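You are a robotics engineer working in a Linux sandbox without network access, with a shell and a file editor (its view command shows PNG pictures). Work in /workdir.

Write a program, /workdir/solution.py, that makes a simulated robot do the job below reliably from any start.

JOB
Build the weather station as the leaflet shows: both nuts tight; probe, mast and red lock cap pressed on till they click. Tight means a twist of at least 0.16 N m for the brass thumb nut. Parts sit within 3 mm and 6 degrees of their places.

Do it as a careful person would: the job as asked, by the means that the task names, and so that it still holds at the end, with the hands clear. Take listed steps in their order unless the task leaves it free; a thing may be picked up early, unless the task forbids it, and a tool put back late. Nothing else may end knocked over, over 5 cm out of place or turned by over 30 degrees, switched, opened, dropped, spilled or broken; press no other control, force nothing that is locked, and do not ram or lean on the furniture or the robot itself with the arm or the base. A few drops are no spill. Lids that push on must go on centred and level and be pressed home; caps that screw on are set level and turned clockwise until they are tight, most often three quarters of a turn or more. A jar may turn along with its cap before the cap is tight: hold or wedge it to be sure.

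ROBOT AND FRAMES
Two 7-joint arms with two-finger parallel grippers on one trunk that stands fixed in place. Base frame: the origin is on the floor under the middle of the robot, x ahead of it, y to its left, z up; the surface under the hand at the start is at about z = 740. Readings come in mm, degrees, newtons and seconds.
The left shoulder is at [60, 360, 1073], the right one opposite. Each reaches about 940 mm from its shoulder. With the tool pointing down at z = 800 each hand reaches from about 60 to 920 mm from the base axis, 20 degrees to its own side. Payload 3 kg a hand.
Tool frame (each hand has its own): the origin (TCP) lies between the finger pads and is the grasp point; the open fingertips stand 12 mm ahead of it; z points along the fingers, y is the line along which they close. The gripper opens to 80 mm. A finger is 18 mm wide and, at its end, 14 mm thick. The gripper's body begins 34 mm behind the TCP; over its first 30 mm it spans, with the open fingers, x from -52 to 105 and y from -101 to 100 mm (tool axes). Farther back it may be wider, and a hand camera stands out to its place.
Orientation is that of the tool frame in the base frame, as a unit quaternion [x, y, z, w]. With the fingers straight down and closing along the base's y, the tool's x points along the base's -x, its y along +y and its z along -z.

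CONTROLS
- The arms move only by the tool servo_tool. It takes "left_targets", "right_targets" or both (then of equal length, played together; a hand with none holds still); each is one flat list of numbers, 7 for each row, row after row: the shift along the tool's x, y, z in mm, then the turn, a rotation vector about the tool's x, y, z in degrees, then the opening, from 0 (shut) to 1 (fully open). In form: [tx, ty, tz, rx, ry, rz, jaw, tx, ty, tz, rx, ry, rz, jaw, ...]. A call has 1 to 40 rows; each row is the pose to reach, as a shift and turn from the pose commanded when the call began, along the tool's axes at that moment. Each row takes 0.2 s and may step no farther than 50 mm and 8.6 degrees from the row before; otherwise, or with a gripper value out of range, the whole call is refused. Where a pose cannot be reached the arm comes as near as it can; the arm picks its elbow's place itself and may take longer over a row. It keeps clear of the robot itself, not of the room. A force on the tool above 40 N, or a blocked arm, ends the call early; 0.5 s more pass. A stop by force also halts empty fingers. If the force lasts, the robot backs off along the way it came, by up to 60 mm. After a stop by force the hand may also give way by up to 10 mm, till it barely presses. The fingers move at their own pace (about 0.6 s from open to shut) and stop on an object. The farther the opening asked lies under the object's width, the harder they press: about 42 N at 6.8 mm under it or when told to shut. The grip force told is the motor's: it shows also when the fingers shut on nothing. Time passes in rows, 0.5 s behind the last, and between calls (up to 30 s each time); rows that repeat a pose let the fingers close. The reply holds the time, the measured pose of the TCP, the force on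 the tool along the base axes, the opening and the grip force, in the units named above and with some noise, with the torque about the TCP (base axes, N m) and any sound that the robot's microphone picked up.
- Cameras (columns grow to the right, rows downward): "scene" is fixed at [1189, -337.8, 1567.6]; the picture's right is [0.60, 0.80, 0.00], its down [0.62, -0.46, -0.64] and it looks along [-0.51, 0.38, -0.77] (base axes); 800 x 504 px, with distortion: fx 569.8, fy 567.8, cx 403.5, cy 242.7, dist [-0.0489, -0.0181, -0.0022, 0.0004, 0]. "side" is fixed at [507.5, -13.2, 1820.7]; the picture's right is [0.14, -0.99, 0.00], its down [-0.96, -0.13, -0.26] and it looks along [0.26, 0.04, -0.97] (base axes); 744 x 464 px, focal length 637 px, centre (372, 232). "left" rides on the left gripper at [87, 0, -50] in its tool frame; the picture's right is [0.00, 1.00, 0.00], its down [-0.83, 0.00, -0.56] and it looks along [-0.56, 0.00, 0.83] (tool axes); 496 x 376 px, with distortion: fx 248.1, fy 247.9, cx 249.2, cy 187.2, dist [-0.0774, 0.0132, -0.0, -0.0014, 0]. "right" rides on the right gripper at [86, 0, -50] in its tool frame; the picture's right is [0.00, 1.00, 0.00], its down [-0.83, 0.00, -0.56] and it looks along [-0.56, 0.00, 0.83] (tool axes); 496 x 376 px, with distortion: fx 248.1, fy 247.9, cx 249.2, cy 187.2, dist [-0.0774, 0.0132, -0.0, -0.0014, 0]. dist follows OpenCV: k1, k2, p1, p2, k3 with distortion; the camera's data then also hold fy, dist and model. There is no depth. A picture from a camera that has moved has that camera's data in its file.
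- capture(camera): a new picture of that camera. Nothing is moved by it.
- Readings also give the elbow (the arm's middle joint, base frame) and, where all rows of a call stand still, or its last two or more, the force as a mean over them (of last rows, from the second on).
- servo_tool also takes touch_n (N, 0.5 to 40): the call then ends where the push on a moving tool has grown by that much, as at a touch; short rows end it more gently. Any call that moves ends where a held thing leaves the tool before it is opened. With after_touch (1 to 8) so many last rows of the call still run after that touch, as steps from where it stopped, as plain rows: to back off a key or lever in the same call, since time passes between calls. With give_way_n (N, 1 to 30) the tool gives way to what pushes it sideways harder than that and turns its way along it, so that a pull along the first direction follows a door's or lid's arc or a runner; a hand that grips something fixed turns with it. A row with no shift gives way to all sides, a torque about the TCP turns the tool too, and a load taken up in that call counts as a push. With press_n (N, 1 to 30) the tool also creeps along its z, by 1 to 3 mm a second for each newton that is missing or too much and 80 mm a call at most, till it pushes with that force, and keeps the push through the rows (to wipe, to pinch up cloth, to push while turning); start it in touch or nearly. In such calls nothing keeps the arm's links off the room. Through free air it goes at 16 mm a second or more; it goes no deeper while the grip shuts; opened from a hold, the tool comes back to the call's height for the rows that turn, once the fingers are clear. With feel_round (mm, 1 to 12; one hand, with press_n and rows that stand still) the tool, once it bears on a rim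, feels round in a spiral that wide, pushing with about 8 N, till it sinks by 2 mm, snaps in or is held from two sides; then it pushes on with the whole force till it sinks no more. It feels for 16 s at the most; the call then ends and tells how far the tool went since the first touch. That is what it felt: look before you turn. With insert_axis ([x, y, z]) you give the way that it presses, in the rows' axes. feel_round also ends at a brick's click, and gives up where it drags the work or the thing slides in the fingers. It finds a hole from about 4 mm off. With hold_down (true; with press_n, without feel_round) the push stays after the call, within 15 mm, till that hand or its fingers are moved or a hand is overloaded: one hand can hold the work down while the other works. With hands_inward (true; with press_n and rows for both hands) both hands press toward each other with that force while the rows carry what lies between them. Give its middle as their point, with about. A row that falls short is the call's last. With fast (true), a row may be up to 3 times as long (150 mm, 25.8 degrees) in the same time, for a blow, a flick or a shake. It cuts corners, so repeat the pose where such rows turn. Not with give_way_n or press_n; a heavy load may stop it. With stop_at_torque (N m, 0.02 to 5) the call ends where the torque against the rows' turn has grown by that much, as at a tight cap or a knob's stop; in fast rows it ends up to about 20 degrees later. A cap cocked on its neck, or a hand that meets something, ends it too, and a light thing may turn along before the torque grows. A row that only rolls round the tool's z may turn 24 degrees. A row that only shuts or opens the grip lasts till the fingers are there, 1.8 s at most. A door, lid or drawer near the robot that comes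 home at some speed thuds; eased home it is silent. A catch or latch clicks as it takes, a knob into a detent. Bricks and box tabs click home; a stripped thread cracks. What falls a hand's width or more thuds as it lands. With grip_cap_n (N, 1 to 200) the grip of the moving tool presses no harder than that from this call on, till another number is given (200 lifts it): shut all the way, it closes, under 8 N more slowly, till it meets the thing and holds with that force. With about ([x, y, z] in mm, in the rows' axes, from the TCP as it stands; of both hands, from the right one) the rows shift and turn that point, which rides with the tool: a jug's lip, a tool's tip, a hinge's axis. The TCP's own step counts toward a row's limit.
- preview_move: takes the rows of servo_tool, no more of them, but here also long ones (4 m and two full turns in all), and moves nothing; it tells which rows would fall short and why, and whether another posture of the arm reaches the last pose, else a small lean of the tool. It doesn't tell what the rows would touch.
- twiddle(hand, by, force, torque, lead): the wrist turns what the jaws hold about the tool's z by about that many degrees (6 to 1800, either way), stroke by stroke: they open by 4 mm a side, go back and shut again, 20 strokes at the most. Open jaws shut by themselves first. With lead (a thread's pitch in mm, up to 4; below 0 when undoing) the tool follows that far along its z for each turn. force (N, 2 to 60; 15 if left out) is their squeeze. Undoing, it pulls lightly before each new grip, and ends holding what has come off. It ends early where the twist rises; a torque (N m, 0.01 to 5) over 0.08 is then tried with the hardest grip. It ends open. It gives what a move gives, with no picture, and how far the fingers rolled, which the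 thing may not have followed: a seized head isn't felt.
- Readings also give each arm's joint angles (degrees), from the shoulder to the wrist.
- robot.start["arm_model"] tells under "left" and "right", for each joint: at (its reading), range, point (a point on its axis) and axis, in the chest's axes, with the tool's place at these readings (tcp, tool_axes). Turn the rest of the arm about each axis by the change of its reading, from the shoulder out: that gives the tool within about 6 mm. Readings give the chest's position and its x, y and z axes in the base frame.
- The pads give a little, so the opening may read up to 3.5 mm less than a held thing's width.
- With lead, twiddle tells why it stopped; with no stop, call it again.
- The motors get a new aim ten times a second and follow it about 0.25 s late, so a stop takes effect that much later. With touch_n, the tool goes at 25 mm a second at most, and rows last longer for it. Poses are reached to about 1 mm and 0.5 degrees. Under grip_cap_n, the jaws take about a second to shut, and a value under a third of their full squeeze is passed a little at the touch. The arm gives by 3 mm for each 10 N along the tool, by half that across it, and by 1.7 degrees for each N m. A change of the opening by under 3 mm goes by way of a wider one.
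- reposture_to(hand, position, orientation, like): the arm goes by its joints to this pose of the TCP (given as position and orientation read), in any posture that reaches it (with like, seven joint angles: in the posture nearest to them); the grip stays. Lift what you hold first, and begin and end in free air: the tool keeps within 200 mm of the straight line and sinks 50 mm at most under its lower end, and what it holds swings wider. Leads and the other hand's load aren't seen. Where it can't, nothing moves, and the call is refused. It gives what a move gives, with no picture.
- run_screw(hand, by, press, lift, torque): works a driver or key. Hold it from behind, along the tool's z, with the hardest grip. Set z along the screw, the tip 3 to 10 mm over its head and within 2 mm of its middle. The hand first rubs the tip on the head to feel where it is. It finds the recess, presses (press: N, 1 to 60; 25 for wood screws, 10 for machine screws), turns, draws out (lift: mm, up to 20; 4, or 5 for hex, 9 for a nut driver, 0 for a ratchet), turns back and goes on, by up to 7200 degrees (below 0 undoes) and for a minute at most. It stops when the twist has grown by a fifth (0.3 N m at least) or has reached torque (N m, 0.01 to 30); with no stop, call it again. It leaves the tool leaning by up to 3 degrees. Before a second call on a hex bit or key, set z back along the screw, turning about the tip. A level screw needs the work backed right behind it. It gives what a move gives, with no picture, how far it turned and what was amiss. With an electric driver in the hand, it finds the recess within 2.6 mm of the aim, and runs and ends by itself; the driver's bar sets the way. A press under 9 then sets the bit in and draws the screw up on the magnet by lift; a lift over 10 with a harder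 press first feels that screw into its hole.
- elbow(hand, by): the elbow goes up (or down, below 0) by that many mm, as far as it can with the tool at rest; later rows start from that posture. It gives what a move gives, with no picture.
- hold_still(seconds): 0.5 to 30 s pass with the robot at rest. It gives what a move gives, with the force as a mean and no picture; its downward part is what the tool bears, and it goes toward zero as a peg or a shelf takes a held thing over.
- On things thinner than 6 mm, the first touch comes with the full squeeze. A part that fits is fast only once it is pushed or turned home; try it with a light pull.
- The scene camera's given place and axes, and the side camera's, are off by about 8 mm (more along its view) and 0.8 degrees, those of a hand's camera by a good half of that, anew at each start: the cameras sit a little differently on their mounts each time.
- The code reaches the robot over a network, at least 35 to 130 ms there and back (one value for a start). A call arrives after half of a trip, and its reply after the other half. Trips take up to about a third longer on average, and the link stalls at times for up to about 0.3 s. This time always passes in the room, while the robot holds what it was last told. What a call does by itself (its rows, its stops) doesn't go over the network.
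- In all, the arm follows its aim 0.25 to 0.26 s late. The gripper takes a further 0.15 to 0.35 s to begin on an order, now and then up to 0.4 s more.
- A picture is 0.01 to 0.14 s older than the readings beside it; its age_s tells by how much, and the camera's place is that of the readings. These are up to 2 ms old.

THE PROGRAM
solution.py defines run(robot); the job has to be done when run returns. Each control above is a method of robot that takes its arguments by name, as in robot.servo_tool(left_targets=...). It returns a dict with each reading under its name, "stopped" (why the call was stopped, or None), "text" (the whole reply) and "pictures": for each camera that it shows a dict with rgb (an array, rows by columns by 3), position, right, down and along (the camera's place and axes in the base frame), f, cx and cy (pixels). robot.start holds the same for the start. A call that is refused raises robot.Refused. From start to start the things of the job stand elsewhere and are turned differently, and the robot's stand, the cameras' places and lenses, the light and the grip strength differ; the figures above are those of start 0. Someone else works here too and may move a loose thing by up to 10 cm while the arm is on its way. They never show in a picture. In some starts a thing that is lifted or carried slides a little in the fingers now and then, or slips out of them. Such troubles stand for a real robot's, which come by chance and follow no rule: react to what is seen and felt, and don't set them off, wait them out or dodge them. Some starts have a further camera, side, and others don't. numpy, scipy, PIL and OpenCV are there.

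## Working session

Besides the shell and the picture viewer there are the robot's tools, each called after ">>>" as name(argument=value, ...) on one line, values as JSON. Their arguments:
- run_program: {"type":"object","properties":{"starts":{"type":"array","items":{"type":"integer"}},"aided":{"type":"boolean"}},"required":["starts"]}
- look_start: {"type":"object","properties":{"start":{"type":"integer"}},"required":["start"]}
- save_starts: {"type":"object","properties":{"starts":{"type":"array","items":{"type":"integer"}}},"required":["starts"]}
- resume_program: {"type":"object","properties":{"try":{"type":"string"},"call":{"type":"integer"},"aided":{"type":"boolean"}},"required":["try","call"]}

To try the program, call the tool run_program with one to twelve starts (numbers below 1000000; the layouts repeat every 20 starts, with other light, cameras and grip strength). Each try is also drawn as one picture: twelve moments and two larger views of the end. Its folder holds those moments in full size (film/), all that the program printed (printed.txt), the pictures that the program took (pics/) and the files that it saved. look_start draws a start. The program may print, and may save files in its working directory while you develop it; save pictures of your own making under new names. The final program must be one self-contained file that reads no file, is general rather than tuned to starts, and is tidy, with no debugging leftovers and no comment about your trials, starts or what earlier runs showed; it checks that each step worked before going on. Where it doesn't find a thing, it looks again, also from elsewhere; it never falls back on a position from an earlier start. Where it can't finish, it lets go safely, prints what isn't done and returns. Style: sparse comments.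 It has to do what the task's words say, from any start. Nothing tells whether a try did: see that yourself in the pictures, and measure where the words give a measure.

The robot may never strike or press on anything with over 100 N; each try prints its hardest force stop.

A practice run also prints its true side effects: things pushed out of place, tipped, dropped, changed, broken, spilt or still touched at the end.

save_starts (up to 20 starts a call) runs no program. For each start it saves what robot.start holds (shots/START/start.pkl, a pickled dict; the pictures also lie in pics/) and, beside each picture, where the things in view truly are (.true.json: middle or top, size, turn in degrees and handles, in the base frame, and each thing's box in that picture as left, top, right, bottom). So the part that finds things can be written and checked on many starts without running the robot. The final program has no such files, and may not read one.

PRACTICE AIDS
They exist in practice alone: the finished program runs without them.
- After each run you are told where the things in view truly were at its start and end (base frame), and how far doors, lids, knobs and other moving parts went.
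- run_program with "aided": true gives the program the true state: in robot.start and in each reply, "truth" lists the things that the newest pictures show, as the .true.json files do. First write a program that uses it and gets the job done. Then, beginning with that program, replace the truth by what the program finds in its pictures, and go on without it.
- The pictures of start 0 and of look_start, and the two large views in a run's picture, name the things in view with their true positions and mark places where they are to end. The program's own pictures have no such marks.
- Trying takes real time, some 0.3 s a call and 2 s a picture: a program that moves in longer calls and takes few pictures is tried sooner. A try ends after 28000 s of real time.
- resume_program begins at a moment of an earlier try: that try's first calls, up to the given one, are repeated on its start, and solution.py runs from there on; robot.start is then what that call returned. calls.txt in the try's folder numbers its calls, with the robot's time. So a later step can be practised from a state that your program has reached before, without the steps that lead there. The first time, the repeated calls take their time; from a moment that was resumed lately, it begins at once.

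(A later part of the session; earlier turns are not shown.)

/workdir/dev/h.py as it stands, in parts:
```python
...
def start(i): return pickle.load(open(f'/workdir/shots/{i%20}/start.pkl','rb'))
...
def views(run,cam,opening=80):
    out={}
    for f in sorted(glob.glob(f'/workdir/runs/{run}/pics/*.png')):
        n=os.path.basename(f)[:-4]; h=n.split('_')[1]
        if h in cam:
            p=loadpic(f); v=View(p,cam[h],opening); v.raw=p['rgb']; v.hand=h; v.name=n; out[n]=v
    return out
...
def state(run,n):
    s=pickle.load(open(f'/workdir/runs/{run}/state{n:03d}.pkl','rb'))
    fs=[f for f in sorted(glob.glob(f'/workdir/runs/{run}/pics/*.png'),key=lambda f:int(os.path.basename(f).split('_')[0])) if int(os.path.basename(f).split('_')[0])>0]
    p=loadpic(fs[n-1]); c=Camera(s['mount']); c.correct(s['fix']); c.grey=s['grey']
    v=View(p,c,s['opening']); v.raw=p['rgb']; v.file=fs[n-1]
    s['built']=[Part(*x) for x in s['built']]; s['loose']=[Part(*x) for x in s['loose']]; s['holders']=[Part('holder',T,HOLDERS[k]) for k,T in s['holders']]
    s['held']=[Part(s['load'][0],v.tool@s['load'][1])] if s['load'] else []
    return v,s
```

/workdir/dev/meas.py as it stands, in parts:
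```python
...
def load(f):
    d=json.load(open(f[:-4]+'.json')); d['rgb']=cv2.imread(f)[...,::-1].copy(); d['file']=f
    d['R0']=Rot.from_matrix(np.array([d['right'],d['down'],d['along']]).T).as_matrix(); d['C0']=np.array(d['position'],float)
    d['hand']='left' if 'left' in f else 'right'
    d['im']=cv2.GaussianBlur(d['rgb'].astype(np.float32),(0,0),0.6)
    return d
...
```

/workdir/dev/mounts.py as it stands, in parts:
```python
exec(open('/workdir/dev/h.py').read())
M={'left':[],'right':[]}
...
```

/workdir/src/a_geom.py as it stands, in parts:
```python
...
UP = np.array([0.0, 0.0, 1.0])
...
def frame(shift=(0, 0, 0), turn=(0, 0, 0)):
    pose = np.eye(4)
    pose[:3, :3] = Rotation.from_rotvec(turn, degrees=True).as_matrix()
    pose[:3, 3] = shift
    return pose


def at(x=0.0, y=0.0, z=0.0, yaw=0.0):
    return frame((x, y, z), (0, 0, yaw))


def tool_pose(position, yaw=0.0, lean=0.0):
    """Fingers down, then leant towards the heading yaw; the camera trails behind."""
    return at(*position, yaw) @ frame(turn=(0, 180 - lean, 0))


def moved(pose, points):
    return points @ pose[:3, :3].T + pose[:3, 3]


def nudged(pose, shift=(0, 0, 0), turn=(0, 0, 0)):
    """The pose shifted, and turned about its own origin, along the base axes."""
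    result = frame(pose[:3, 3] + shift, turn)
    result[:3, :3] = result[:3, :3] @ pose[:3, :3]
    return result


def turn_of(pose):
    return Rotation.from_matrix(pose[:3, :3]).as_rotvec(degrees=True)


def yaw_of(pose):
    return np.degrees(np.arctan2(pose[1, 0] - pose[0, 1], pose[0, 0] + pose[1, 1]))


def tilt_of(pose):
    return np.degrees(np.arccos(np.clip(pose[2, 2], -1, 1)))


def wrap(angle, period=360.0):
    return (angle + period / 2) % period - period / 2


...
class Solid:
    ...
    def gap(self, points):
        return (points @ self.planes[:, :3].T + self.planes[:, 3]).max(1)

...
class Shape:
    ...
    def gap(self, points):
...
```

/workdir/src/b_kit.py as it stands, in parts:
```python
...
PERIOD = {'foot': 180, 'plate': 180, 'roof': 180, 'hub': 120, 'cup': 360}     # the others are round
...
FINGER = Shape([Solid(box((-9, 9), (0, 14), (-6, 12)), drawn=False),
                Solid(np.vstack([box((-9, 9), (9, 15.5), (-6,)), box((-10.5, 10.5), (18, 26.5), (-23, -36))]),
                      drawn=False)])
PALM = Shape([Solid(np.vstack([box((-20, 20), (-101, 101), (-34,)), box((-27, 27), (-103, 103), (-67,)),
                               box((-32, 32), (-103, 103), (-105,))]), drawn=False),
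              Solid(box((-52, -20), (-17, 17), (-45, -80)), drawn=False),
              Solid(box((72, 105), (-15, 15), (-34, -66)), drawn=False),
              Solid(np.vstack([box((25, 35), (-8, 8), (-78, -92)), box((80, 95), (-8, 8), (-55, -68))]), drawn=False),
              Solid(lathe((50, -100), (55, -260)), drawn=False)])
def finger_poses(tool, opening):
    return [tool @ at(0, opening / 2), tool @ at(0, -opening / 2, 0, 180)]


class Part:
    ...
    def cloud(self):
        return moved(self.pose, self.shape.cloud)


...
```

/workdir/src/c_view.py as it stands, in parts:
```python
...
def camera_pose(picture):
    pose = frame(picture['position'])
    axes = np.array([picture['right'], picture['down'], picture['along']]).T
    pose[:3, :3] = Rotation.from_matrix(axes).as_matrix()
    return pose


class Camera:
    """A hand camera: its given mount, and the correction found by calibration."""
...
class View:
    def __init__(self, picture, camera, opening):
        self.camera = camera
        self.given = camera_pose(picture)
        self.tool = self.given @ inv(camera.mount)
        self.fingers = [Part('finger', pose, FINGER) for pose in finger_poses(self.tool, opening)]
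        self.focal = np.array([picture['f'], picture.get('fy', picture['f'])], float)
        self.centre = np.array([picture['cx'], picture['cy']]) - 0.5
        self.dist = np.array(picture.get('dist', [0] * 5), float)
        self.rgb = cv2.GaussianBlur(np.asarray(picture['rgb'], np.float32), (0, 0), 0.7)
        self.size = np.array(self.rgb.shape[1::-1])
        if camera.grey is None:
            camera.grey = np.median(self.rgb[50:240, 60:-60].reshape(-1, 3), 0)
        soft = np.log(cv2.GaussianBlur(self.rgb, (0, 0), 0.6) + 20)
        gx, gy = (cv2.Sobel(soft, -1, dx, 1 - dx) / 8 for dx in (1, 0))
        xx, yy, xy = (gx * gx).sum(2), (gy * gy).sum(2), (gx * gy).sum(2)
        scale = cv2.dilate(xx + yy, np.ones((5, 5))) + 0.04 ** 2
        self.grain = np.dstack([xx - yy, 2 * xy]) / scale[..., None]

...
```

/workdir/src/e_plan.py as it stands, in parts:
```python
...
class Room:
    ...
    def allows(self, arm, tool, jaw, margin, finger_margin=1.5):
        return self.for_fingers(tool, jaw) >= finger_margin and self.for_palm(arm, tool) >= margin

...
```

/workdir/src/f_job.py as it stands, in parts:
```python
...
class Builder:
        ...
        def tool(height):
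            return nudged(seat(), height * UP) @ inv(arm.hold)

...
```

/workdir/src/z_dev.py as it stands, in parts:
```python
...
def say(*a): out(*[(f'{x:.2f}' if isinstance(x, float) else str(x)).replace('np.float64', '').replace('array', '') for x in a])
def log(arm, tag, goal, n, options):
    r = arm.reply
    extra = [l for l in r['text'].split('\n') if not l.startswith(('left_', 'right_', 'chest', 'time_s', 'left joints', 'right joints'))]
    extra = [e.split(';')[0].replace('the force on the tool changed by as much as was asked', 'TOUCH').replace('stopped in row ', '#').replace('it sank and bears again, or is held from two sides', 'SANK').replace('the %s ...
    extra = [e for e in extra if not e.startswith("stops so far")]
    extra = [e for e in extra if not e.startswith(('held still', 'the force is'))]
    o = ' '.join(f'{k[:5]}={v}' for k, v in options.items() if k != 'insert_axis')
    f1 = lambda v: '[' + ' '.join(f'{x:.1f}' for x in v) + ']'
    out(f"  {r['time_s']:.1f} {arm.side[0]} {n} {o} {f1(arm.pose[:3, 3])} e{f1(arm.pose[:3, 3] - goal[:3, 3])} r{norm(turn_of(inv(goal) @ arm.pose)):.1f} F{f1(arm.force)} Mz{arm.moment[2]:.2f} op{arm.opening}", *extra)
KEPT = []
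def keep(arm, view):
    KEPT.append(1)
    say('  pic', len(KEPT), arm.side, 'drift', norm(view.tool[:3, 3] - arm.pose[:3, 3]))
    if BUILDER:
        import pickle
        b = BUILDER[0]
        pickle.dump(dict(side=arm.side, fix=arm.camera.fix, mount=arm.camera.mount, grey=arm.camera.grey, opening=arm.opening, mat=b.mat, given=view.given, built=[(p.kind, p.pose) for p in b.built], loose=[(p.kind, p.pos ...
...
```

```bash
cd /workdir && for r in 015_start0 015_start4; do grep -E "^ +[0-9.]+ [lr] [1-9]|=== plan|TROUBLE" runs/$r/log.txt | cut -c1-150 | head -48; echo; done
```

```text
  2.9 r 11  [480.5 -390.4 1021.1] e[0.5 -0.4 1.1] r0.1 F[-0.1 0.0 -0.4] Mz0.01 op80.0
  6.3 l 14  [689.6 109.6 950.8] e[-0.4 -0.4 0.8] r0.0 F[0.9 0.2 0.2] Mz0.01 op80.0
  10.6 l 12  [687.8 299.4 950.7] e[-2.2 -0.6 0.7] r0.0 F[0.8 0.6 0.0] Mz0.01 op80.0
  23.5 l 16  [738.3 244.0 849.1] e[0.9 -2.3 1.0] r0.2 F[-0.1 0.0 -0.5] Mz0.02 op80.0
  29.3 l 19  [704.0 265.9 838.6] e[-0.6 -0.1 -0.0] r0.1 F[-0.3 0.7 -0.2] Mz0.00 op80.0
  35.1 l 19  [743.2 259.5 848.1] e[0.1 0.4 -0.0] r0.3 F[0.3 0.1 -0.7] Mz0.00 op80.0
  46.8 l 19  [479.2 391.8 1020.6] e[-0.8 1.8 0.6] r0.2 F[-0.2 0.6 -0.3] Mz-0.02 op80.0
  50.9 r 17  [690.3 -61.0 950.4] e[0.3 -1.0 0.4] r0.2 F[0.0 -0.4 0.1] Mz0.03 op80.0
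  55.2 r 12  [692.0 -250.5 948.7] e[2.0 -0.5 -1.3] r0.2 F[0.5 1.0 -1.1] Mz0.04 op80.0
  66.9 r 16  [728.9 -172.2 849.1] e[1.5 0.8 0.1] r0.2 F[1.1 0.8 -0.6] Mz0.01 op80.0
  72.7 r 19  [694.9 -192.8 839.7] e[-0.2 0.5 0.4] r0.1 F[-0.2 -1.2 0.0] Mz0.02 op80.0
  78.5 r 19  [733.0 -187.5 848.6] e[-0.3 0.1 -0.4] r0.3 F[0.3 -1.0 0.1] Mz-0.01 op80.0
  89.6 r 19  [480.1 -388.7 1020.0] e[0.1 1.3 0.0] r0.3 F[0.3 -0.1 0.2] Mz-0.01 op80.0
  95.0 l 19  [787.5 82.6 919.2] e[-0.6 2.0 -1.0] r0.3 F[-0.5 0.3 0.1] Mz0.01 op29.8
  99.2 l 2 touch=8 [787.0 81.4 865.6] e[-1.4 0.5 0.4] r0.3 F[-0.2 0.6 -0.3] Mz-0.01 op29.8
  100.8 l 3  [786.9 81.1 865.5] e[-1.5 0.2 0.3] r0.2 F[-0.7 0.2 0.8] Mz-0.05 op6.1
  102.0 l 3  [786.6 80.7 870.1] e[-1.8 -0.2 -5.1] r1.2 F[-0.3 0.9 -11.6] Mz0.02 op6.1
  103.6 l 4  [757.1 81.3 875.6] e[1.5 0.6 5.5] r1.0 F[-0.3 -2.6 -12.0] Mz-0.03 op6.1
  105.4 l 6  [756.7 81.6 866.3] e[-0.4 0.3 0.7] r0.2 F[1.4 1.3 -9.8] Mz0.01 op6.1
  107.0 l 3  [757.1 80.6 865.7] e[0.0 -0.7 0.1] r0.2 F[-0.2 -0.5 0.2] Mz-0.03 op30.1
  108.8 l 6  [756.9 81.0 920.2] e[-0.2 -0.3 -0.4] r0.2 F[0.0 -0.4 0.2] Mz-0.04 op30.1
=== plan probe right lean 38 yaw -13 seat 0 spin 105 release 0 grip [-4.16  1.12 39.02]
  123.8 l 19  [476.8 389.8 1018.1] e[-3.2 -0.2 -1.9] r0.4 F[0.2 -0.9 0.3] Mz-0.01 op30.1
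  129.3 r 21  [840.9 -85.9 845.2] e[0.3 -0.5 -1.1] r0.3 F[-0.2 0.9 0.2] Mz0.02 op31.6
  133.3 r 3 touch=8 [842.4 -84.5 800.3] e[0.9 -0.3 -1.0] r0.3 F[0.7 0.0 0.3] Mz0.00 op31.6
  134.3 r 2  [841.5 -84.1 801.5] e[0.7 -0.1 -0.5] r0.3 F[-0.8 -0.1 -0.5] Mz-0.04 op31.6
  135.9 r 3  [841.6 -84.1 801.6] e[0.8 -0.1 -0.4] r0.3 F[0.3 0.5 0.6] Mz0.01 op13.7
  137.3 r 4  [840.7 -84.2 832.4] e[-0.1 -0.2 0.4] r0.3 F[-0.2 1.0 -0.2] Mz-0.02 op13.7
  141.6 r 17  [754.9 38.8 850.4] e[0.4 -1.2 0.8] r0.1 F[-0.4 -0.4 -0.2] Mz0.01 op13.7
  144.4 r 3  [755.0 41.4 831.4] e[-0.3 0.3 1.0] r0.3 F[0.3 1.0 -0.5] Mz0.03 op13.7
  145.7 r 4 touch=4 [755.0 41.4 825.7] e[-0.3 0.3 11.9] r0.2 F[-0.4 1.3 0.5] Mz-0.02 op13.7 #3: TOUCH
  149.5 r 5 press=20 feel_=3 [754.4 41.3 815.7] e[-0.9 0.2 -9.9] r0.9 F[-0.4 -1.2 0.2] Mz0.01 op13.7 went: [-0.4, 0.3, -5.4] heard: snap #5: SANK
  151.1 r 3  [754.4 41.3 815.7] e[0.0 0.0 0.0] r0.0 F[-0.2 -0.1 0.0] Mz-0.02 op21.6
  152.9 r 6  [754.5 42.2 864.0] e[0.1 0.9 -1.7] r0.0 F[-0.7 0.1 0.1] Mz0.03 op21.6
=== plan plate left lean 0 yaw -90 seat 0 spin -180 release 54 grip [ 0. -0. 15.]
  159.6 r 22  [481.7 -389.3 1023.0] e[1.7 0.7 3.0] r0.3 F[0.2 0.2 -0.2] Mz0.00 op21.6
  165.3 l 21  [663.4 376.2 809.3] e[-2.9 -1.6 1.1] r0.2 F[-0.2 0.3 0.0] Mz0.03 op74.3
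  169.2 l 3 touch=8 [662.3 376.5 762.3] e[-4.2 -1.0 -0.9] r0.2 F[-0.7 -1.0 0.0] Mz-0.04 op74.3
  170.2 l 2  [666.2 377.1 763.4] e[-3.7 -1.3 -0.6] r0.2 F[0.4 -0.1 0.2] Mz-0.02 op74.3
  172.3 l 3  [666.2 377.1 763.5] e[-3.7 -1.3 -0.5] r0.2 F[0.8 0.0 -0.2] Mz-0.02 op56.9
  173.8 l 4  [665.8 377.8 791.0] e[-4.1 -0.6 -3.0] r0.2 F[0.5 0.4 0.4] Mz-0.01 op56.9
  179.2 l 23  [759.0 39.1 927.9] e[0.2 -1.8 3.4] r0.5 F[-0.3 0.3 -0.1] Mz0.01 op56.9
  182.1 l 3  [760.7 36.6 908.2] e[1.3 -1.1 2.9] r0.2 F[-0.1 -0.5 -0.4] Mz0.03 op56.9
  183.1 l 2  [759.4 38.2 908.5] e[1.1 -0.4 3.2] r0.3 F[0.0 -0.6 -0.7] Mz0.01 op56.9
  184.8 l 13 touch=4 [759.8 38.9 891.0] e[1.5 0.3 47.4] r0.2 F[-0.9 0.0 0.5] Mz0.04 op56.9 #5: TOUCH
  185.8 l 2  [760.5 38.5 891.4] e[0.7 -0.4 -0.1] r0.2 F[-3.3 -0.4 1.0] Mz-0.01 op56.9
  191.1 l 18  [761.1 38.4 891.0] e[1.2 0.3 2.5] r0.1 F[-5.3 3.1 5.0] Mz-0.09 op56.9
  192.1 l 2  [761.1 38.4 891.1] e[1.2 0.3 -0.4] r0.3 F[-3.2 2.2 -0.5] Mz-0.01 op56.9

  3.3 r 13  [476.7 -390.8 1020.6] e[-3.3 -0.8 0.6] r0.3 F[-0.1 -0.3 -0.4] Mz-0.01 op79.9
  6.7 l 14  [689.0 114.1 951.4] e[-1.0 4.1 1.4] r0.0 F[0.8 0.4 1.3] Mz0.03 op79.7
  7.6 l 2  [689.9 108.2 949.3] e[-0.1 -1.8 -0.7] r0.0 F[-0.3 0.6 0.0] Mz0.01 op79.7
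  11.8 l 12  [691.7 298.3 948.9] e[1.7 -1.7 -1.1] r0.0 F[0.4 -0.7 0.3] Mz-0.01 op79.7
  23.5 l 16  [746.7 243.7 845.8] e[1.8 -2.7 -1.5] r0.2 F[-0.4 1.1 0.6] Mz0.00 op79.7
  29.1 l 19  [711.9 264.1 836.8] e[0.5 -4.3 -0.2] r0.1 F[0.4 -0.2 -0.3] Mz-0.03 op79.7
  30.0 l 2  [711.0 268.3 836.8] e[-0.4 -0.1 -0.2] r0.1 F[0.2 0.1 -0.2] Mz0.02 op79.7
  35.6 l 19  [752.4 263.8 846.0] e[1.3 0.0 -1.3] r0.2 F[-0.2 0.3 -0.2] Mz0.01 op79.7
  46.3 l 19  [480.5 391.0 1019.3] e[0.5 1.0 -0.7] r0.3 F[0.0 -0.4 0.4] Mz-0.01 op79.7
  50.3 r 17  [690.7 -58.0 950.0] e[0.7 2.0 0.0] r0.2 F[0.6 0.0 -1.1] Mz0.00 op79.9
  54.5 r 12  [688.8 -250.7 951.3] e[-1.2 -0.7 1.3] r0.2 F[0.4 -0.3 0.7] Mz0.01 op79.9
  66.5 r 16  [744.0 -156.8 847.7] e[-0.7 1.4 -1.3] r0.1 F[0.9 -0.4 -0.1] Mz0.02 op79.9
  72.1 r 19  [711.5 -179.1 838.3] e[0.6 0.3 -0.5] r0.2 F[-0.5 0.3 0.5] Mz-0.01 op79.9
  77.7 r 19  [749.5 -174.7 849.3] e[0.3 0.8 0.3] r0.2 F[-0.4 -0.1 1.0] Mz0.01 op79.9
  88.6 r 19  [481.0 -390.1 1021.4] e[1.0 -0.1 1.4] r0.4 F[0.1 -0.1 -0.5] Mz0.04 op79.9
  93.9 l 19  [783.9 82.5 917.0] e[-1.6 0.3 -3.3] r0.2 F[-0.1 0.3 -0.8] Mz-0.01 op29.3
  98.0 l 2 touch=8 [784.9 83.7 861.4] e[-0.8 1.8 -3.9] r0.3 F[0.0 0.2 -1.0] Mz0.02 op29.3
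  99.5 l 3  [784.9 82.8 861.8] e[-0.8 0.9 -3.5] r0.1 F[0.1 -2.8 0.6] Mz-0.08 op6.0
  100.7 l 3  [785.8 83.3 867.4] e[0.1 1.4 -7.9] r0.9 F[0.6 -0.1 -12.0] Mz-0.01 op6.0
  102.2 l 4  [755.9 82.9 872.1] e[0.1 -0.4 4.7] r0.5 F[-0.1 -0.7 -12.0] Mz-0.02 op6.0
  103.9 l 6  [755.6 82.8 862.7] e[-0.2 -0.5 5.3] r1.1 F[0.7 1.9 -10.9] Mz0.03 op6.0
  105.5 l 3  [755.3 82.1 862.4] e[-0.3 -0.7 -0.3] r0.0 F[-0.2 -0.4 -0.3] Mz-0.01 op30.1
  107.2 l 6  [757.5 79.4 918.7] e[1.9 -3.4 1.0] r0.0 F[0.1 -0.5 0.1] Mz-0.04 op30.1
=== plan probe right lean 38 yaw -12 seat 0 spin 105 release 0 grip [-4.16  1.12 40.52]
  124.3 l 19  [480.4 386.5 1021.7] e[0.4 -3.5 1.7] r0.2 F[0.0 -0.3 -0.3] Mz0.00 op30.1
  130.0 r 21  [834.8 -83.6 848.7] e[-2.3 0.9 0.9] r0.2 F[-0.2 0.7 -0.3] Mz0.00 op31.5
  133.8 r 3 touch=8 [837.9 -84.3 804.0] e[-0.5 1.0 1.2] r0.2 F[0.3 -0.1 -0.5] Mz0.01 op31.5
  134.7 r 2  [838.9 -85.7 802.5] e[0.1 0.3 0.6] r0.2 F[-0.7 -0.3 0.3] Mz0.02 op31.5
  136.3 r 3  [838.9 -85.7 802.7] e[0.1 0.3 0.8] r0.2 F[-0.7 0.3 0.6] Mz-0.02 op14.0
  137.7 r 4  [839.5 -86.8 831.4] e[0.7 -0.8 -0.5] r0.2 F[0.5 -0.3 1.4] Mz-0.04 op14.0
  142.1 r 18  [752.6 40.2 851.7] e[-0.1 -1.2 1.0] r0.2 F[-0.6 0.6 -1.4] Mz0.00 op14.0
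  144.8 r 3  [754.8 39.8 831.9] e[0.1 -1.2 0.9] r0.4 F[-0.4 -0.8 -1.2] Mz-0.02 op14.0
  145.7 r 2  [754.6 41.4 830.8] e[-0.1 -0.5 -0.2] r0.4 F[-0.2 0.3 -0.3] Mz-0.01 op14.0
  147.0 r 4 touch=4 [754.3 40.8 823.1] e[-0.4 -1.1 7.4] r0.4 F[3.9 -0.2 -2.6] Mz-0.02 op14.0 #4: TOUCH
  153.6 r 5 press=20 feel_=3 [755.7 41.3 816.8] e[1.0 -0.6 -6.4] r1.1 F[-0.8 -0.7 0.6] Mz-0.02 op13.9 went: [1.2, 0.4, -5.2] heard: snap #5: SANK
  155.2 r 3  [755.7 41.3 816.8] e[0.0 0.0 0.0] r0.1 F[0.1 -0.2 0.2] Mz0.00 op21.6
  156.9 r 6  [756.7 41.9 866.2] e[1.0 0.6 -0.6] r0.1 F[1.0 0.8 -0.5] Mz-0.01 op21.6
=== plan plate left lean 0 yaw -90 seat 0 spin -180 release 54 grip [ 0. -0. 15.]
  163.8 r 22  [478.7 -385.5 1019.1] e[-1.3 4.5 -0.9] r0.2 F[0.5 0.5 0.0] Mz-0.01 op21.6
  164.7 r 2  [480.9 -391.6 1020.4] e[0.9 -1.6 0.4] r0.2 F[-0.2 -0.2 -0.5] Mz-0.01 op21.6
  170.1 l 21  [666.6 378.1 810.0] e[1.1 -2.0 1.7] r0.3 F[1.0 0.2 0.8] Mz0.02 op74.3
  173.9 l 3 touch=8 [666.5 375.3 765.5] e[0.7 -5.2 2.2] r0.3 F[0.6 -0.5 0.1] Mz0.02 op74.3
  174.9 l 2  [665.6 380.5 763.4] e[-0.3 1.1 -0.4] r0.0 F[0.6 -0.1 0.3] Mz0.01 op74.3
  176.9 l 3  [665.6 380.5 763.2] e[-0.3 1.1 -0.6] r0.0 F[-0.5 -0.2 0.5] Mz-0.04 op56.8
  178.3 l 4  [664.9 381.7 793.3] e[-1.0 2.3 -0.5] r0.0 F[-0.1 -0.1 -0.6] Mz0.01 op56.8
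  183.7 l 23  [756.3 42.7 922.3] e[-0.2 2.0 -1.9] r0.1 F[-0.4 0.1 0.0] Mz-0.01 op56.8
  186.5 l 3  [755.7 43.4 904.6] e[-0.6 1.0 -0.6] r0.1 F[-0.5 0.1 -1.1] Mz0.01 op56.8
  187.4 l 2  [755.5 43.5 904.7] e[-1.3 1.8 -0.5] r0.1 F[0.3 0.3 0.2] Mz-0.01 op56.8
```

```bash
cd /workdir && cp -r src src_015 && python3 - <<'E'
import re
def sub(f,a,b,n=1):
    s=open(f).read(); assert s.count(a)>=1,(f,a); open(f,'w').write(s.replace(a,b) if n==0 else s.replace(a,b,n))
sub('src/c_view.py','''    def __init__(self, picture, camera, opening):
        self.camera = camera
        self.given = camera_pose(picture)
        self.tool = self.given @ inv(camera.mount)
''','''    def __init__(self, picture, camera, tool, opening):
        self.camera = camera
        self.tool = tool
        self.given = tool @ camera.mount
''')
sub('dev/h.py',"v=View(p,cam[h],opening)","v=View(p,cam[h],camera_pose(p)@inv(cam[h].mount),opening)")
sub('dev/h.py',"v=View(p,c,s['opening'])","v=View(p,c,s['given']@inv(s['mount']),s['opening'])")
E
cat > src/d_arm.py <<'E'

# ---------------------------------------------------------------- the arms

UPPER_ARM, FOREARM, FLANGE, WRIST_OFFSET = 326.6, 392.8, 207.0, 88.0


def unit(vector):
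    return vector / (norm(vector) + 1e-9)


def across(vector, axis):
    return vector - axis * (vector @ axis)


def apart(a, b):
    """A distance between poses that counts a degree as a millimetre."""
    return norm(a[:3, 3] - b[:3, 3]) + np.degrees(np.arccos(np.clip(((a * b)[:3, :3].sum() - 1) / 2, -1, 1)))


class Arm:
    def __init__(self, robot, side):
        self.robot = robot
        self.side = side
        self.sign = 1 if side == 'left' else -1
        self.shoulder = np.array([60.0, 360.0 * self.sign, 1073.0])
        self.clicked = False
        self.read(robot.start)
        self.aim = self.pose
        self.jaw = min(self.opening, 80.0)
        self.camera = Camera(inv(self.pose) @ camera_pose(robot.start['pictures'][side]))
        self.rest = tool_pose((480, 340 * self.sign, 1020))
        self.load = None        # the part in the fingers
        self.hold = None        # its pose in the tool frame

    def read(self, reply):
        self.pose = frame(reply[self.side + '_position'])
        self.pose[:3, :3] = Rotation.from_quat(reply[self.side + '_orientation']).as_matrix()
        self.force = np.array(reply[self.side + '_ft_force'])
        self.moment = np.array(reply[self.side + '_moment'])
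        self.opening = reply[self.side + '_opening']
        self.elbow = np.array(reply[self.side + '_elbow'])
        self.stopped = reply['stopped'] or ''
        heard = ' '.join(line for line in reply['text'].splitlines() if line.startswith('heard'))
        self.clicked |= 'snap' in heard or 'click' in heard
        self.reply = reply  # DEV

    def outward(self, tool):
        """The way from the wrist's centre to the fingers' axis."""
        return unit(across(tool[:3, 3] - self.shoulder, tool[:3, 2]))

    def wrist(self, tool):
        return tool[:3, 3] - FLANGE * tool[:3, 2] - WRIST_OFFSET * self.outward(tool)

    def stretch(self, tool):
        return norm(self.wrist(tool) - self.shoulder)

    def twist(self, tool):
        """The clockwise roll of the wrist from the middle of its range."""
        x, y = self.outward(tool) @ tool[:3, :2]
        return wrap(np.degrees(np.arctan2(y, -x)) - 45 * self.sign)

    def reaches(self, tool):
        bend = unit(self.wrist(tool) - self.shoulder) @ tool[:3, 2]
        return 300 < self.stretch(tool) < 718 and abs(self.twist(tool)) < 148 and bend < 0.93

    def line(self, start, goal, step=40.0):
        """Poses from start to goal that roll the wrist the way round that its range allows."""
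        axis = np.cross(start[:3, 2], goal[:3, 2])
        swing = unit(axis) * np.degrees(np.arctan2(norm(axis), start[:3, 2] @ goal[:3, 2]))
        roll = self.twist(goal) - self.twist(start)
        roll += wrap(yaw_of(inv(nudged(start, turn=swing)) @ goal) - roll)
        shift = goal[:3, 3] - start[:3, 3]
        count = int(max(norm(shift) / step, np.hypot(roll, norm(swing)) / 7.5)) + 1
        return [nudged(start, shift * s, swing * s) @ at(yaw=roll * s) for s in np.arange(1, count + 1) / count]

    def follow(self, poses, jaw=None, **options):
        """Plays the poses as rows; False if the call was stopped on the way."""
        self.jaw = self.jaw if jaw is None else jaw
        while poses:
            rows = []
            for pose in poses[:40]:
                relative = inv(self.aim) @ pose
                if norm(turn_of(relative)) > 130:
                    break
                rows.append([*relative[:3, 3], *turn_of(relative), self.jaw / 80])
            played, poses = [self.aim] + poses[:len(rows)], poses[len(rows):]
            self.read(self.robot.servo_tool(**{self.side + '_targets': np.ravel(rows).tolist()}, **options))
            log(self, 'servo', played[-1], len(rows), options)  # DEV
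            self.aim = played[-1]
            if "on the row's line" in self.stopped:
                fine = [a @ frame(step[:3, 3] * s, turn_of(step) * s) for a, b in zip(played, played[1:])
                        for step in [inv(a) @ b] for s in np.linspace(0, 1, int(3 * apart(a, b)) + 2)]
                self.aim = min(fine, key=lambda pose: apart(pose, self.pose))
            elif self.stopped or 'press_n' in options or apart(self.aim, self.pose) > 15:
                self.aim = self.pose
            if self.stopped:
                return False
        return True

    def move(self, goal, jaw=None, step=40.0, pause=0, **options):
        return self.follow(self.line(self.aim, goal, step) + [goal] * pause, jaw, **options)

    def shift(self, offset, **options):
        return self.move(nudged(self.aim, offset), **options)

    def approach(self, goal, **options):
        """Moves to a goal nearby, allowing for the error that the servo shows here."""
        return self.move(nudged(goal, 0.7 * (self.aim - self.pose)[:3, 3]), pause=1, **options)

    def trim(self, goal, within, axes=(1, 1, 1)):
        for _ in range(4):
            miss = (goal[:3, 3] - self.pose[:3, 3]) * axes
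            if norm(miss) < within:
                break
            self.shift(miss * 0.8, pause=1)

    def settle(self, goal):
        self.approach(goal, step=15)
        self.trim(goal, 0.5, (1, 1, 0))

    def grip(self, jaw):
        self.follow([self.aim] * 3, jaw)

    def press(self, force, rows=5, **options):
        down = (self.aim[:3, :3].T @ -UP).tolist()
        self.follow([self.aim] * rows, press_n=force, insert_axis=down, **options)

    def roll(self, angle, step=24.0, **options):
        """Turns clockwise about the fingers' axis."""
        count = int(abs(angle) / (step - 0.1)) + 1
        return self.follow([self.aim @ at(yaw=angle * (i + 1) / count) for i in range(count)], **options)

    def tuck_elbow(self):
        """Raises an elbow that has swung outwards, where it would sweep the wall as the arm folds."""
        line = unit(self.wrist(self.pose) - self.shoulder)
        swing = unit(across(self.elbow - self.shoulder, line)) @ unit(np.cross(UP, line))
        if swing * self.sign > 0.25:
            self.read(self.robot.elbow(hand=self.side, by=150))
            log(self, 'elbow', self.aim, 0, {'elbow': round(swing, 2)})  # DEV

    def rest_a_moment(self, seconds=0.5):
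        """Holds still, which also gives the force as a mean; returns how far the hand still went."""
        before = self.pose[:3, 3]
        self.read(self.robot.hold_still(seconds=seconds))
        log(self, 'still', self.aim, 0, {})  # DEV
        return norm(self.pose[:3, 3] - before)

    def look(self):
        for _ in range(3):
            before = self.pose[:3, 3]
            reply = self.robot.capture(camera=self.side)
            self.read(reply)
            view = View(reply['pictures'][self.side], self.camera, self.pose, self.opening)
            keep(self, view, norm(self.pose[:3, 3] - before))  # DEV
            if norm(self.pose[:3, 3] - before) < 0.35:
                break
            self.rest_a_moment()
        return view
E
grep -E "^ +[0-9.]+ [lr] 0 " runs/015_start*/log.txt | wc -l; grep -B1 -A1 -E "^ +[0-9.]+ [lr] 0 " runs/015_start0/log.txt | cut -c1-110 | head -60
```

```text
129
  6.3 l 14  [689.6 109.6 950.8] e[-0.4 -0.4 0.8] r0.0 F[0.9 0.2 0.2] Mz0.01 op80.0
  7.4 l 0  [689.6 109.6 951.0] e[-0.4 -0.4 1.0] r0.0 F[-0.3 -0.8 0.1] Mz-0.07 op80.0
  pic 1 left drift 0.03
  10.6 l 12  [687.8 299.4 950.7] e[-2.2 -0.6 0.7] r0.0 F[0.8 0.6 0.0] Mz0.01 op80.0
  11.7 l 0  [687.8 299.4 950.7] e[-2.2 -0.6 0.7] r0.0 F[-0.2 0.9 0.3] Mz-0.03 op80.0
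  pic 2 left drift 0.33
--
  23.5 l 16  [738.3 244.0 849.1] e[0.9 -2.3 1.0] r0.2 F[-0.1 0.0 -0.5] Mz0.02 op80.0
  24.6 l 0  [738.3 244.0 849.2] e[0.9 -2.3 1.1] r0.2 F[0.2 -0.1 -0.1] Mz-0.01 op80.0
  pic 3 left drift 0.43
  29.3 l 19  [704.0 265.9 838.6] e[-0.6 -0.1 -0.0] r0.1 F[-0.3 0.7 -0.2] Mz0.00 op80.0
  30.4 l 0  [704.0 265.9 838.6] e[-0.6 -0.1 -0.0] r0.1 F[-0.2 -0.7 -0.2] Mz0.02 op80.0
  pic 4 left drift 0.18
  35.1 l 19  [743.2 259.5 848.1] e[0.1 0.4 -0.0] r0.3 F[0.3 0.1 -0.7] Mz0.00 op80.0
  36.2 l 0  [743.2 259.5 848.1] e[0.1 0.4 -0.0] r0.3 F[0.3 0.5 0.1] Mz0.01 op80.0
  pic 5 left drift 1.05
--
  50.9 r 17  [690.3 -61.0 950.4] e[0.3 -1.0 0.4] r0.2 F[0.0 -0.4 0.1] Mz0.03 op80.0
  52.0 r 0  [690.3 -61.0 950.5] e[0.3 -1.0 0.5] r0.2 F[-0.2 -0.6 0.1] Mz0.01 op80.0
  pic 6 right drift 0.36
  55.2 r 12  [692.0 -250.5 948.7] e[2.0 -0.5 -1.3] r0.2 F[0.5 1.0 -1.1] Mz0.04 op80.0
  56.4 r 0  [692.0 -250.5 948.8] e[2.0 -0.5 -1.2] r0.2 F[0.5 -0.1 -0.4] Mz-0.02 op80.0
  pic 7 right drift 0.45
--
  66.9 r 16  [728.9 -172.2 849.1] e[1.5 0.8 0.1] r0.2 F[1.1 0.8 -0.6] Mz0.01 op80.0
  68.0 r 0  [728.9 -172.2 849.3] e[1.5 0.8 0.3] r0.2 F[-0.3 -0.2 -0.9] Mz-0.05 op80.0
  pic 8 right drift 0.71
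  72.7 r 19  [694.9 -192.8 839.7] e[-0.2 0.5 0.4] r0.1 F[-0.2 -1.2 0.0] Mz0.02 op80.0
  73.8 r 0  [694.9 -192.8 839.7] e[-0.2 0.5 0.4] r0.1 F[0.0 1.2 0.1] Mz-0.02 op80.0
  pic 9 right drift 0.74
  78.5 r 19  [733.0 -187.5 848.6] e[-0.3 0.1 -0.4] r0.3 F[0.3 -1.0 0.1] Mz-0.01 op80.0
  79.6 r 0  [733.0 -187.5 848.6] e[-0.3 0.1 -0.4] r0.3 F[0.5 -0.2 -0.5] Mz-0.01 op80.0
  pic 10 right drift 1.13
--
  95.0 l 19  [787.5 82.6 919.2] e[-0.6 2.0 -1.0] r0.3 F[-0.5 0.3 0.1] Mz0.01 op29.8
  96.1 l 0  [787.5 82.5 919.3] e[-0.6 1.9 -0.9] r0.3 F[0.5 0.4 0.6] Mz-0.01 op29.8
  pic 11 left drift 0.59
--
  108.8 l 6  [756.9 81.0 920.2] e[-0.2 -0.3 -0.4] r0.2 F[0.0 -0.4 0.2] Mz-0.04 op30.1
  109.9 l 0  [756.9 81.0 920.2] e[-0.2 -0.3 -0.4] r0.2 F[0.2 0.6 -0.7] Mz-0.04 op30.1
  pic 12 left drift 0.25
--
  129.3 r 21  [840.9 -85.9 845.2] e[0.3 -0.5 -1.1] r0.3 F[-0.2 0.9 0.2] Mz0.02 op31.6
  130.4 r 0  [840.9 -85.9 845.3] e[0.3 -0.5 -1.0] r0.3 F[-0.7 0.6 -0.8] Mz0.01 op31.6
  pic 13 right drift 0.86
--
  141.6 r 17  [754.9 38.8 850.4] e[0.4 -1.2 0.8] r0.1 F[-0.4 -0.4 -0.2] Mz0.01 op13.7
  142.7 r 0  [755.0 38.8 850.4] e[0.5 -1.2 0.8] r0.1 F[0.4 -0.9 -0.4] Mz0.01 op13.7
  pic 14 right drift 0.97
--
  152.9 r 6  [754.5 42.2 864.0] e[0.1 0.9 -1.7] r0.0 F[-0.7 0.1 0.1] Mz0.03 op21.6
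  154.0 r 0  [754.5 42.2 864.0] e[0.1 0.9 -1.7] r0.0 F[0.1 0.0 -0.4] Mz0.00 op21.6
  pic 15 right drift 0.83
--
  165.3 l 21  [663.4 376.2 809.3] e[-2.9 -1.6 1.1] r0.2 F[-0.2 0.3 0.0] Mz0.03 op74.3
  166.3 l 0  [663.4 376.3 809.4] e[-2.9 -1.5 1.2] r0.2 F[1.4 0.0 -0.1] Mz0.02 op74.3
  pic 16 left drift 1.08
--
  179.2 l 23  [759.0 39.1 927.9] e[0.2 -1.8 3.4] r0.5 F[-0.3 0.3 -0.1] Mz0.01 op56.9
  180.3 l 0  [759.0 39.1 928.0] e[0.2 -1.8 3.5] r0.5 F[-0.5 -0.6 -1.7] Mz0.01 op56.9
```

```bash
cd /workdir && cat > src/e_plan.py <<'E'

# ---------------------------------------------------------------- room to move

PAD = 7.0       # the point of the pads that grips lies this far ahead of the TCP
Grip = collections.namedtuple('Grip', 'pose width')
Grasp = collections.namedtuple('Grasp', 'arm pose width cost')      # the pose of the tool in the part's frame
Plan = collections.namedtuple('Plan', 'take meeting put place release')

# A part is fitted by its first grip; the others serve to pass it from hand to hand.
LOUVRE_GRIPS = [Grip(at(x, 0, 8), 58) for x in (0, -27, 27)]
GRIPS = {
    'plate': LOUVRE_GRIPS,
    'roof': LOUVRE_GRIPS,
    'nut': [Grip(at(z=8), 22.5)],
    'probe': [Grip(at(z=33.5), 15), Grip(at(z=6), 15)],
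    'mast': [Grip(at(z=33), 17.6), Grip(at(z=6), 17.6)],
    'bearing': [Grip(at(z=4.5), 22)],
    'hub': [Grip(at(z=8), 51.5)],
    'cup': [Grip(at(z=8), 12), Grip(frame((46.5, -2, 7), (90, 0, 0)), 35.5)],
    'cap': [Grip(at(z=19), 15), Grip(at(z=0), 15)],
}
LEANS = (0, 6, 12, 18, 24, 31, 38, 44)
OPEN_WIDE, OPEN_SLIGHTLY = 16, 7


def way_out(tool):
    """Upwards, as far as the fingers on both sides allow."""
    return unit(across(UP, tool[:3, 1]))


def hand_parts(tool, opening):
    return [Part('palm', tool, PALM)] + [Part('finger', pose, FINGER) for pose in finger_poses(tool, opening)]


class Room:
    """What the hands must keep clear of: the things, the mat, and the leaflet sloping up behind the kit."""

    def __init__(self, things, mat=-np.inf, back=np.inf):
        self.cloud = np.vstack([np.zeros((0, 3))] + [thing.cloud() for thing in things])
        self.mat = mat
        self.back = back

    def near(self, pose, radius):
        return moved(inv(pose), self.cloud[((self.cloud - pose[:3, 3]) ** 2).sum(1) < radius ** 2])

    def for_fingers(self, tool, jaw):
        local = self.near(tool, 95)
        local[:, 1] = np.abs(local[:, 1]) - jaw / 2
        lowest = min(moved(pose, FINGER.cloud)[:, 2].min() for pose in finger_poses(tool, jaw))
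        return min(FINGER.gap(local), lowest - self.mat - 1)

    def for_palm(self, arm, tool):
        palm = moved(tool, PALM.cloud)
        height = palm[:, 2] - self.mat
        wrist = arm.wrist(tool)
        behind = min(norm(self.cloud - wrist, axis=1).min(initial=200), wrist[2] - self.mat) - 70
        return min(PALM.gap(self.near(tool, 260)), height.min(), behind, SIDE - np.abs(palm[:, 1]).max(),
                   (self.back + 0.62 * height - palm[:, 0]).min() + 6)

    def for_part(self, part, pose):
        return part.shape.gap(self.near(pose, part.shape.radius * 2 + 30))

    def allows(self, arm, tool, jaw, margin, finger_margin=1.5):
        return self.for_fingers(tool, jaw) >= finger_margin and self.for_palm(arm, tool) >= margin

    def allows_lifting(self, arm, tool, jaw, margin):
        return all(self.allows(arm, nudged(tool, way_out(tool) * up), jaw, margin) for up in (0, 12, 30, 55))

    def allows_passing(self, arm, tool, jaw):
        if arm.load and self.for_part(arm.load, tool @ arm.hold) < 12:
            return False
        return self.allows(arm, tool, jaw, 14, 12)


SIDE = 545.0


def effort(arm, tool):
    aside = tool[:3, 2] @ unit(np.cross(UP, tool[:3, 3] - arm.shoulder))
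    return ((max(arm.stretch(tool) - 690, 0) / 5) ** 2 + abs(arm.twist(tool) + 30 * arm.sign) / 15
            + (180 - tilt_of(tool)) / 4 + 10 * abs(aside))


class Planner:
    """Finds the easiest way to take a part to one of the places; before and after are the rooms with and without it."""

    def __init__(self, arms, part, places, before, after):
        self.arms, self.part, self.places, self.before, self.after = arms, part, places, before, after
        self.yaws = (0, 180) if part.kind in ('plate', 'roof', 'cup') else range(-180, 180, 15)
        self.can_take = functools.cache(self.can_take)
        self.release_height = functools.cache(self.release_height)

    def grasp(self, grip, yaw, lean, lift):
        return GRIPS[self.part.kind][grip].pose @ tool_pose((0, 0, 0), yaw, lean) @ at(z=-PAD - lift)

    def headings(self, arm, pose, grip, lean):
        """The (cost, yaw) with which the arm reaches the part at that pose from above."""
        tools = ((yaw, pose @ self.grasp(grip, yaw, lean, 0)) for yaw in ((0, 180) if grip else self.yaws))
        return [(effort(arm, tool) + 40 * abs(tool[2, 1]), yaw) for yaw, tool in tools
                if tool[2, 2] < -0.62 and abs(tool[2, 1]) < 0.45
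                and arm.reaches(tool) and arm.reaches(nudged(tool, 50 * UP))]

    def can_take(self, arm, grip, yaw, lean, lift, margin):
        tool = self.part.pose @ self.grasp(grip, yaw, lean, lift)
        width = GRIPS[self.part.kind][grip].width
        return (self.after.for_fingers(tool, width) >= 1.5
                and self.before.allows_lifting(arm, tool, width + OPEN_WIDE, margin))

    def release_height(self, arm, place, yaw, lean, lift, margin):
        """How far over its place the part has to be let go; only plates may slide down the rest of the way."""
        tool = self.places[place] @ self.grasp(0, yaw, lean, lift)
        jaw = GRIPS[self.part.kind][0].width + OPEN_SLIGHTLY
        for height in range(0, 70, 3) if self.part.kind == 'plate' else (0,):
            if self.after.allows_lifting(arm, nudged(tool, height * UP), jaw, margin):
                return height
        return None

    def margins(self):
        return (4,) if self.part.kind == 'plate' else (8, 3)

    def direct(self, fitters):
        options = []
        for arm, lean in itertools.product(fitters, LEANS + tuple(-lean for lean in LEANS[1:])):
            takes = self.headings(arm, self.part.pose, 0, lean)
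            for place, pose in enumerate(self.places if takes else ()):
                options += [(a + b + 2 * lift + 8 * (lean < 0), arm.side, arm, lean, lift, yaw, place, put_yaw)
                            for b, put_yaw in self.headings(arm, pose, 0, lean) for a, yaw in takes
                            if (yaw - put_yaw) % PERIOD.get(self.part.kind, 15) == 0 for lift in (0, 1.5, 3, 4.5)]
        options.sort()
        width = GRIPS[self.part.kind][0].width
        for margin in self.margins():
            for cost, _, arm, lean, lift, yaw, place, put_yaw in options:
                if self.can_take(arm, 0, yaw, lean, lift, margin):
                    release = self.release_height(arm, place, put_yaw, lean, lift, margin)
                    if release is not None:
                        grasp = Grasp(arm, self.grasp(0, yaw, lean, lift), width, cost)
                        say('direct', arm.side, 'lean', lean, 'lift', lift, 'yaw', yaw, put_yaw, 'release', release, 'cost', cost)  # DEV
                        return Plan(grasp, None, grasp, self.places[place] @ at(yaw=put_yaw - yaw), release)
        return None
E
python3 - <<'E'
def sub(f,a,b,n=1):
    s=open(f).read(); assert s.count(a)>=1,(f,a); open(f,'w').write(s.replace(a,b) if n==0 else s.replace(a,b,n))
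sub('/workdir/src/z_dev.py',"def keep(arm, view):","def keep(arm, view, drift):")
sub('/workdir/src/z_dev.py',"norm(view.tool[:3, 3] - arm.pose[:3, 3]))","drift)")
sub('/workdir/src/z_dev.py',"op{arm.opening}\"","op{arm.opening} el{arm.elbow[1]:.0f}\"")
E
cat dev/t9.py; python3 - <<'E'
import json,glob
print(json.load(open(sorted(glob.glob('/workdir/shots/1/pics/*scene.true.json'))[0]))['things'][:4])
E
```

```text
from h import *
class R: pass
i=int(sys.argv[1]); r=R(); r.start=start(i); b=Builder(r); P=kit_parts(i); b.mat=749
b.built=[P[0]]; b.loose=P[1:]; b.holders=[holder_of(p) for p in P if p.kind in HOLDERS]; b.back=max(p.cloud()[:,0].max() for p in P)+50
foot=P[0]; arm=b.left; far_rod=tool_pose((SPAN,0,ROD_TOP),90)
d=next((d for d in range(30,42) if arm.stretch(at(-d)@foot.pose@far_rod)<700),42); foot.pose=at(-d)@foot.pose; print(d,foot.position)
def mount(kind,base,places,entry,arms=None):
    t=time.time()
    part=max((p for p in b.loose if p.kind==kind),key=lambda p:p.position[0]*(1 if kind=='cup' else -1))
    seats=[at(*base.position,yaw_of(base.pose))@place for place in places]
    plan=choose_grasp(b.arms,part,seats,b.room(),b.room([part]))
    seat=seats[plan.seat]@at(yaw=plan.spin); A=plan.arm
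    say(kind,part.position,A.side,'lean',plan.lean,'yaw',round(A.twist(part.pose@plan.grasp)[1]),round(A.twist(seat@plan.grasp)[1]),'seat',plan.seat,'release',plan.release,'grip',plan.grasp[:3,3],'stretch',round(A.stretch(part.pose@plan.grasp)),round(A.stretch(seat@plan.grasp)),round(time.time()-t,1))
    part.pose=seat; b.loose.remove(part); b.built.append(part); return places[plan.seat]
b.mount=mount; b.survey=b.draw_foot_near=lambda:0; b.travel=lambda *a:0
b.build()
[{'name': 'station foot', 'centre': [785.0, 40.0, 818.0], 'size': [150.0, 85.0, 139.0], 'yaw': -90.0, 'tilt': 0, 'foot_top_z': [749.0, 888.0], 'box': [391, 251, 488, 339]}, {'name': 'louvre plate', 'centre': [665.0, 215.0, 757.0], 'size': [130.0, 58.0, 17.0], 'yaw': -90.0, 'tilt': 0, 'foot_top_z': [749.0, 766.0], 'box': [461, 202, 525, 241]}, {'name': 'louvre plate', 'centre': [755.0, 215.0, 757.0], 'size': [130.0, 58.0, 17.0], 'yaw': -90.0, 'tilt': 0, 'foot_top_z': [749.0, 766.0], 'box': [484, 236, 550, 278]}, {'name': 'louvre plate', 'centre': [845.0, 215.0, 757.0], 'size': [130.0, 58.0, 17.0], 'yaw': -90.0, 'tilt': 0, 'foot_top_z': [749.0, 766.0], 'box': [509, 274, 577, 319]}]
```

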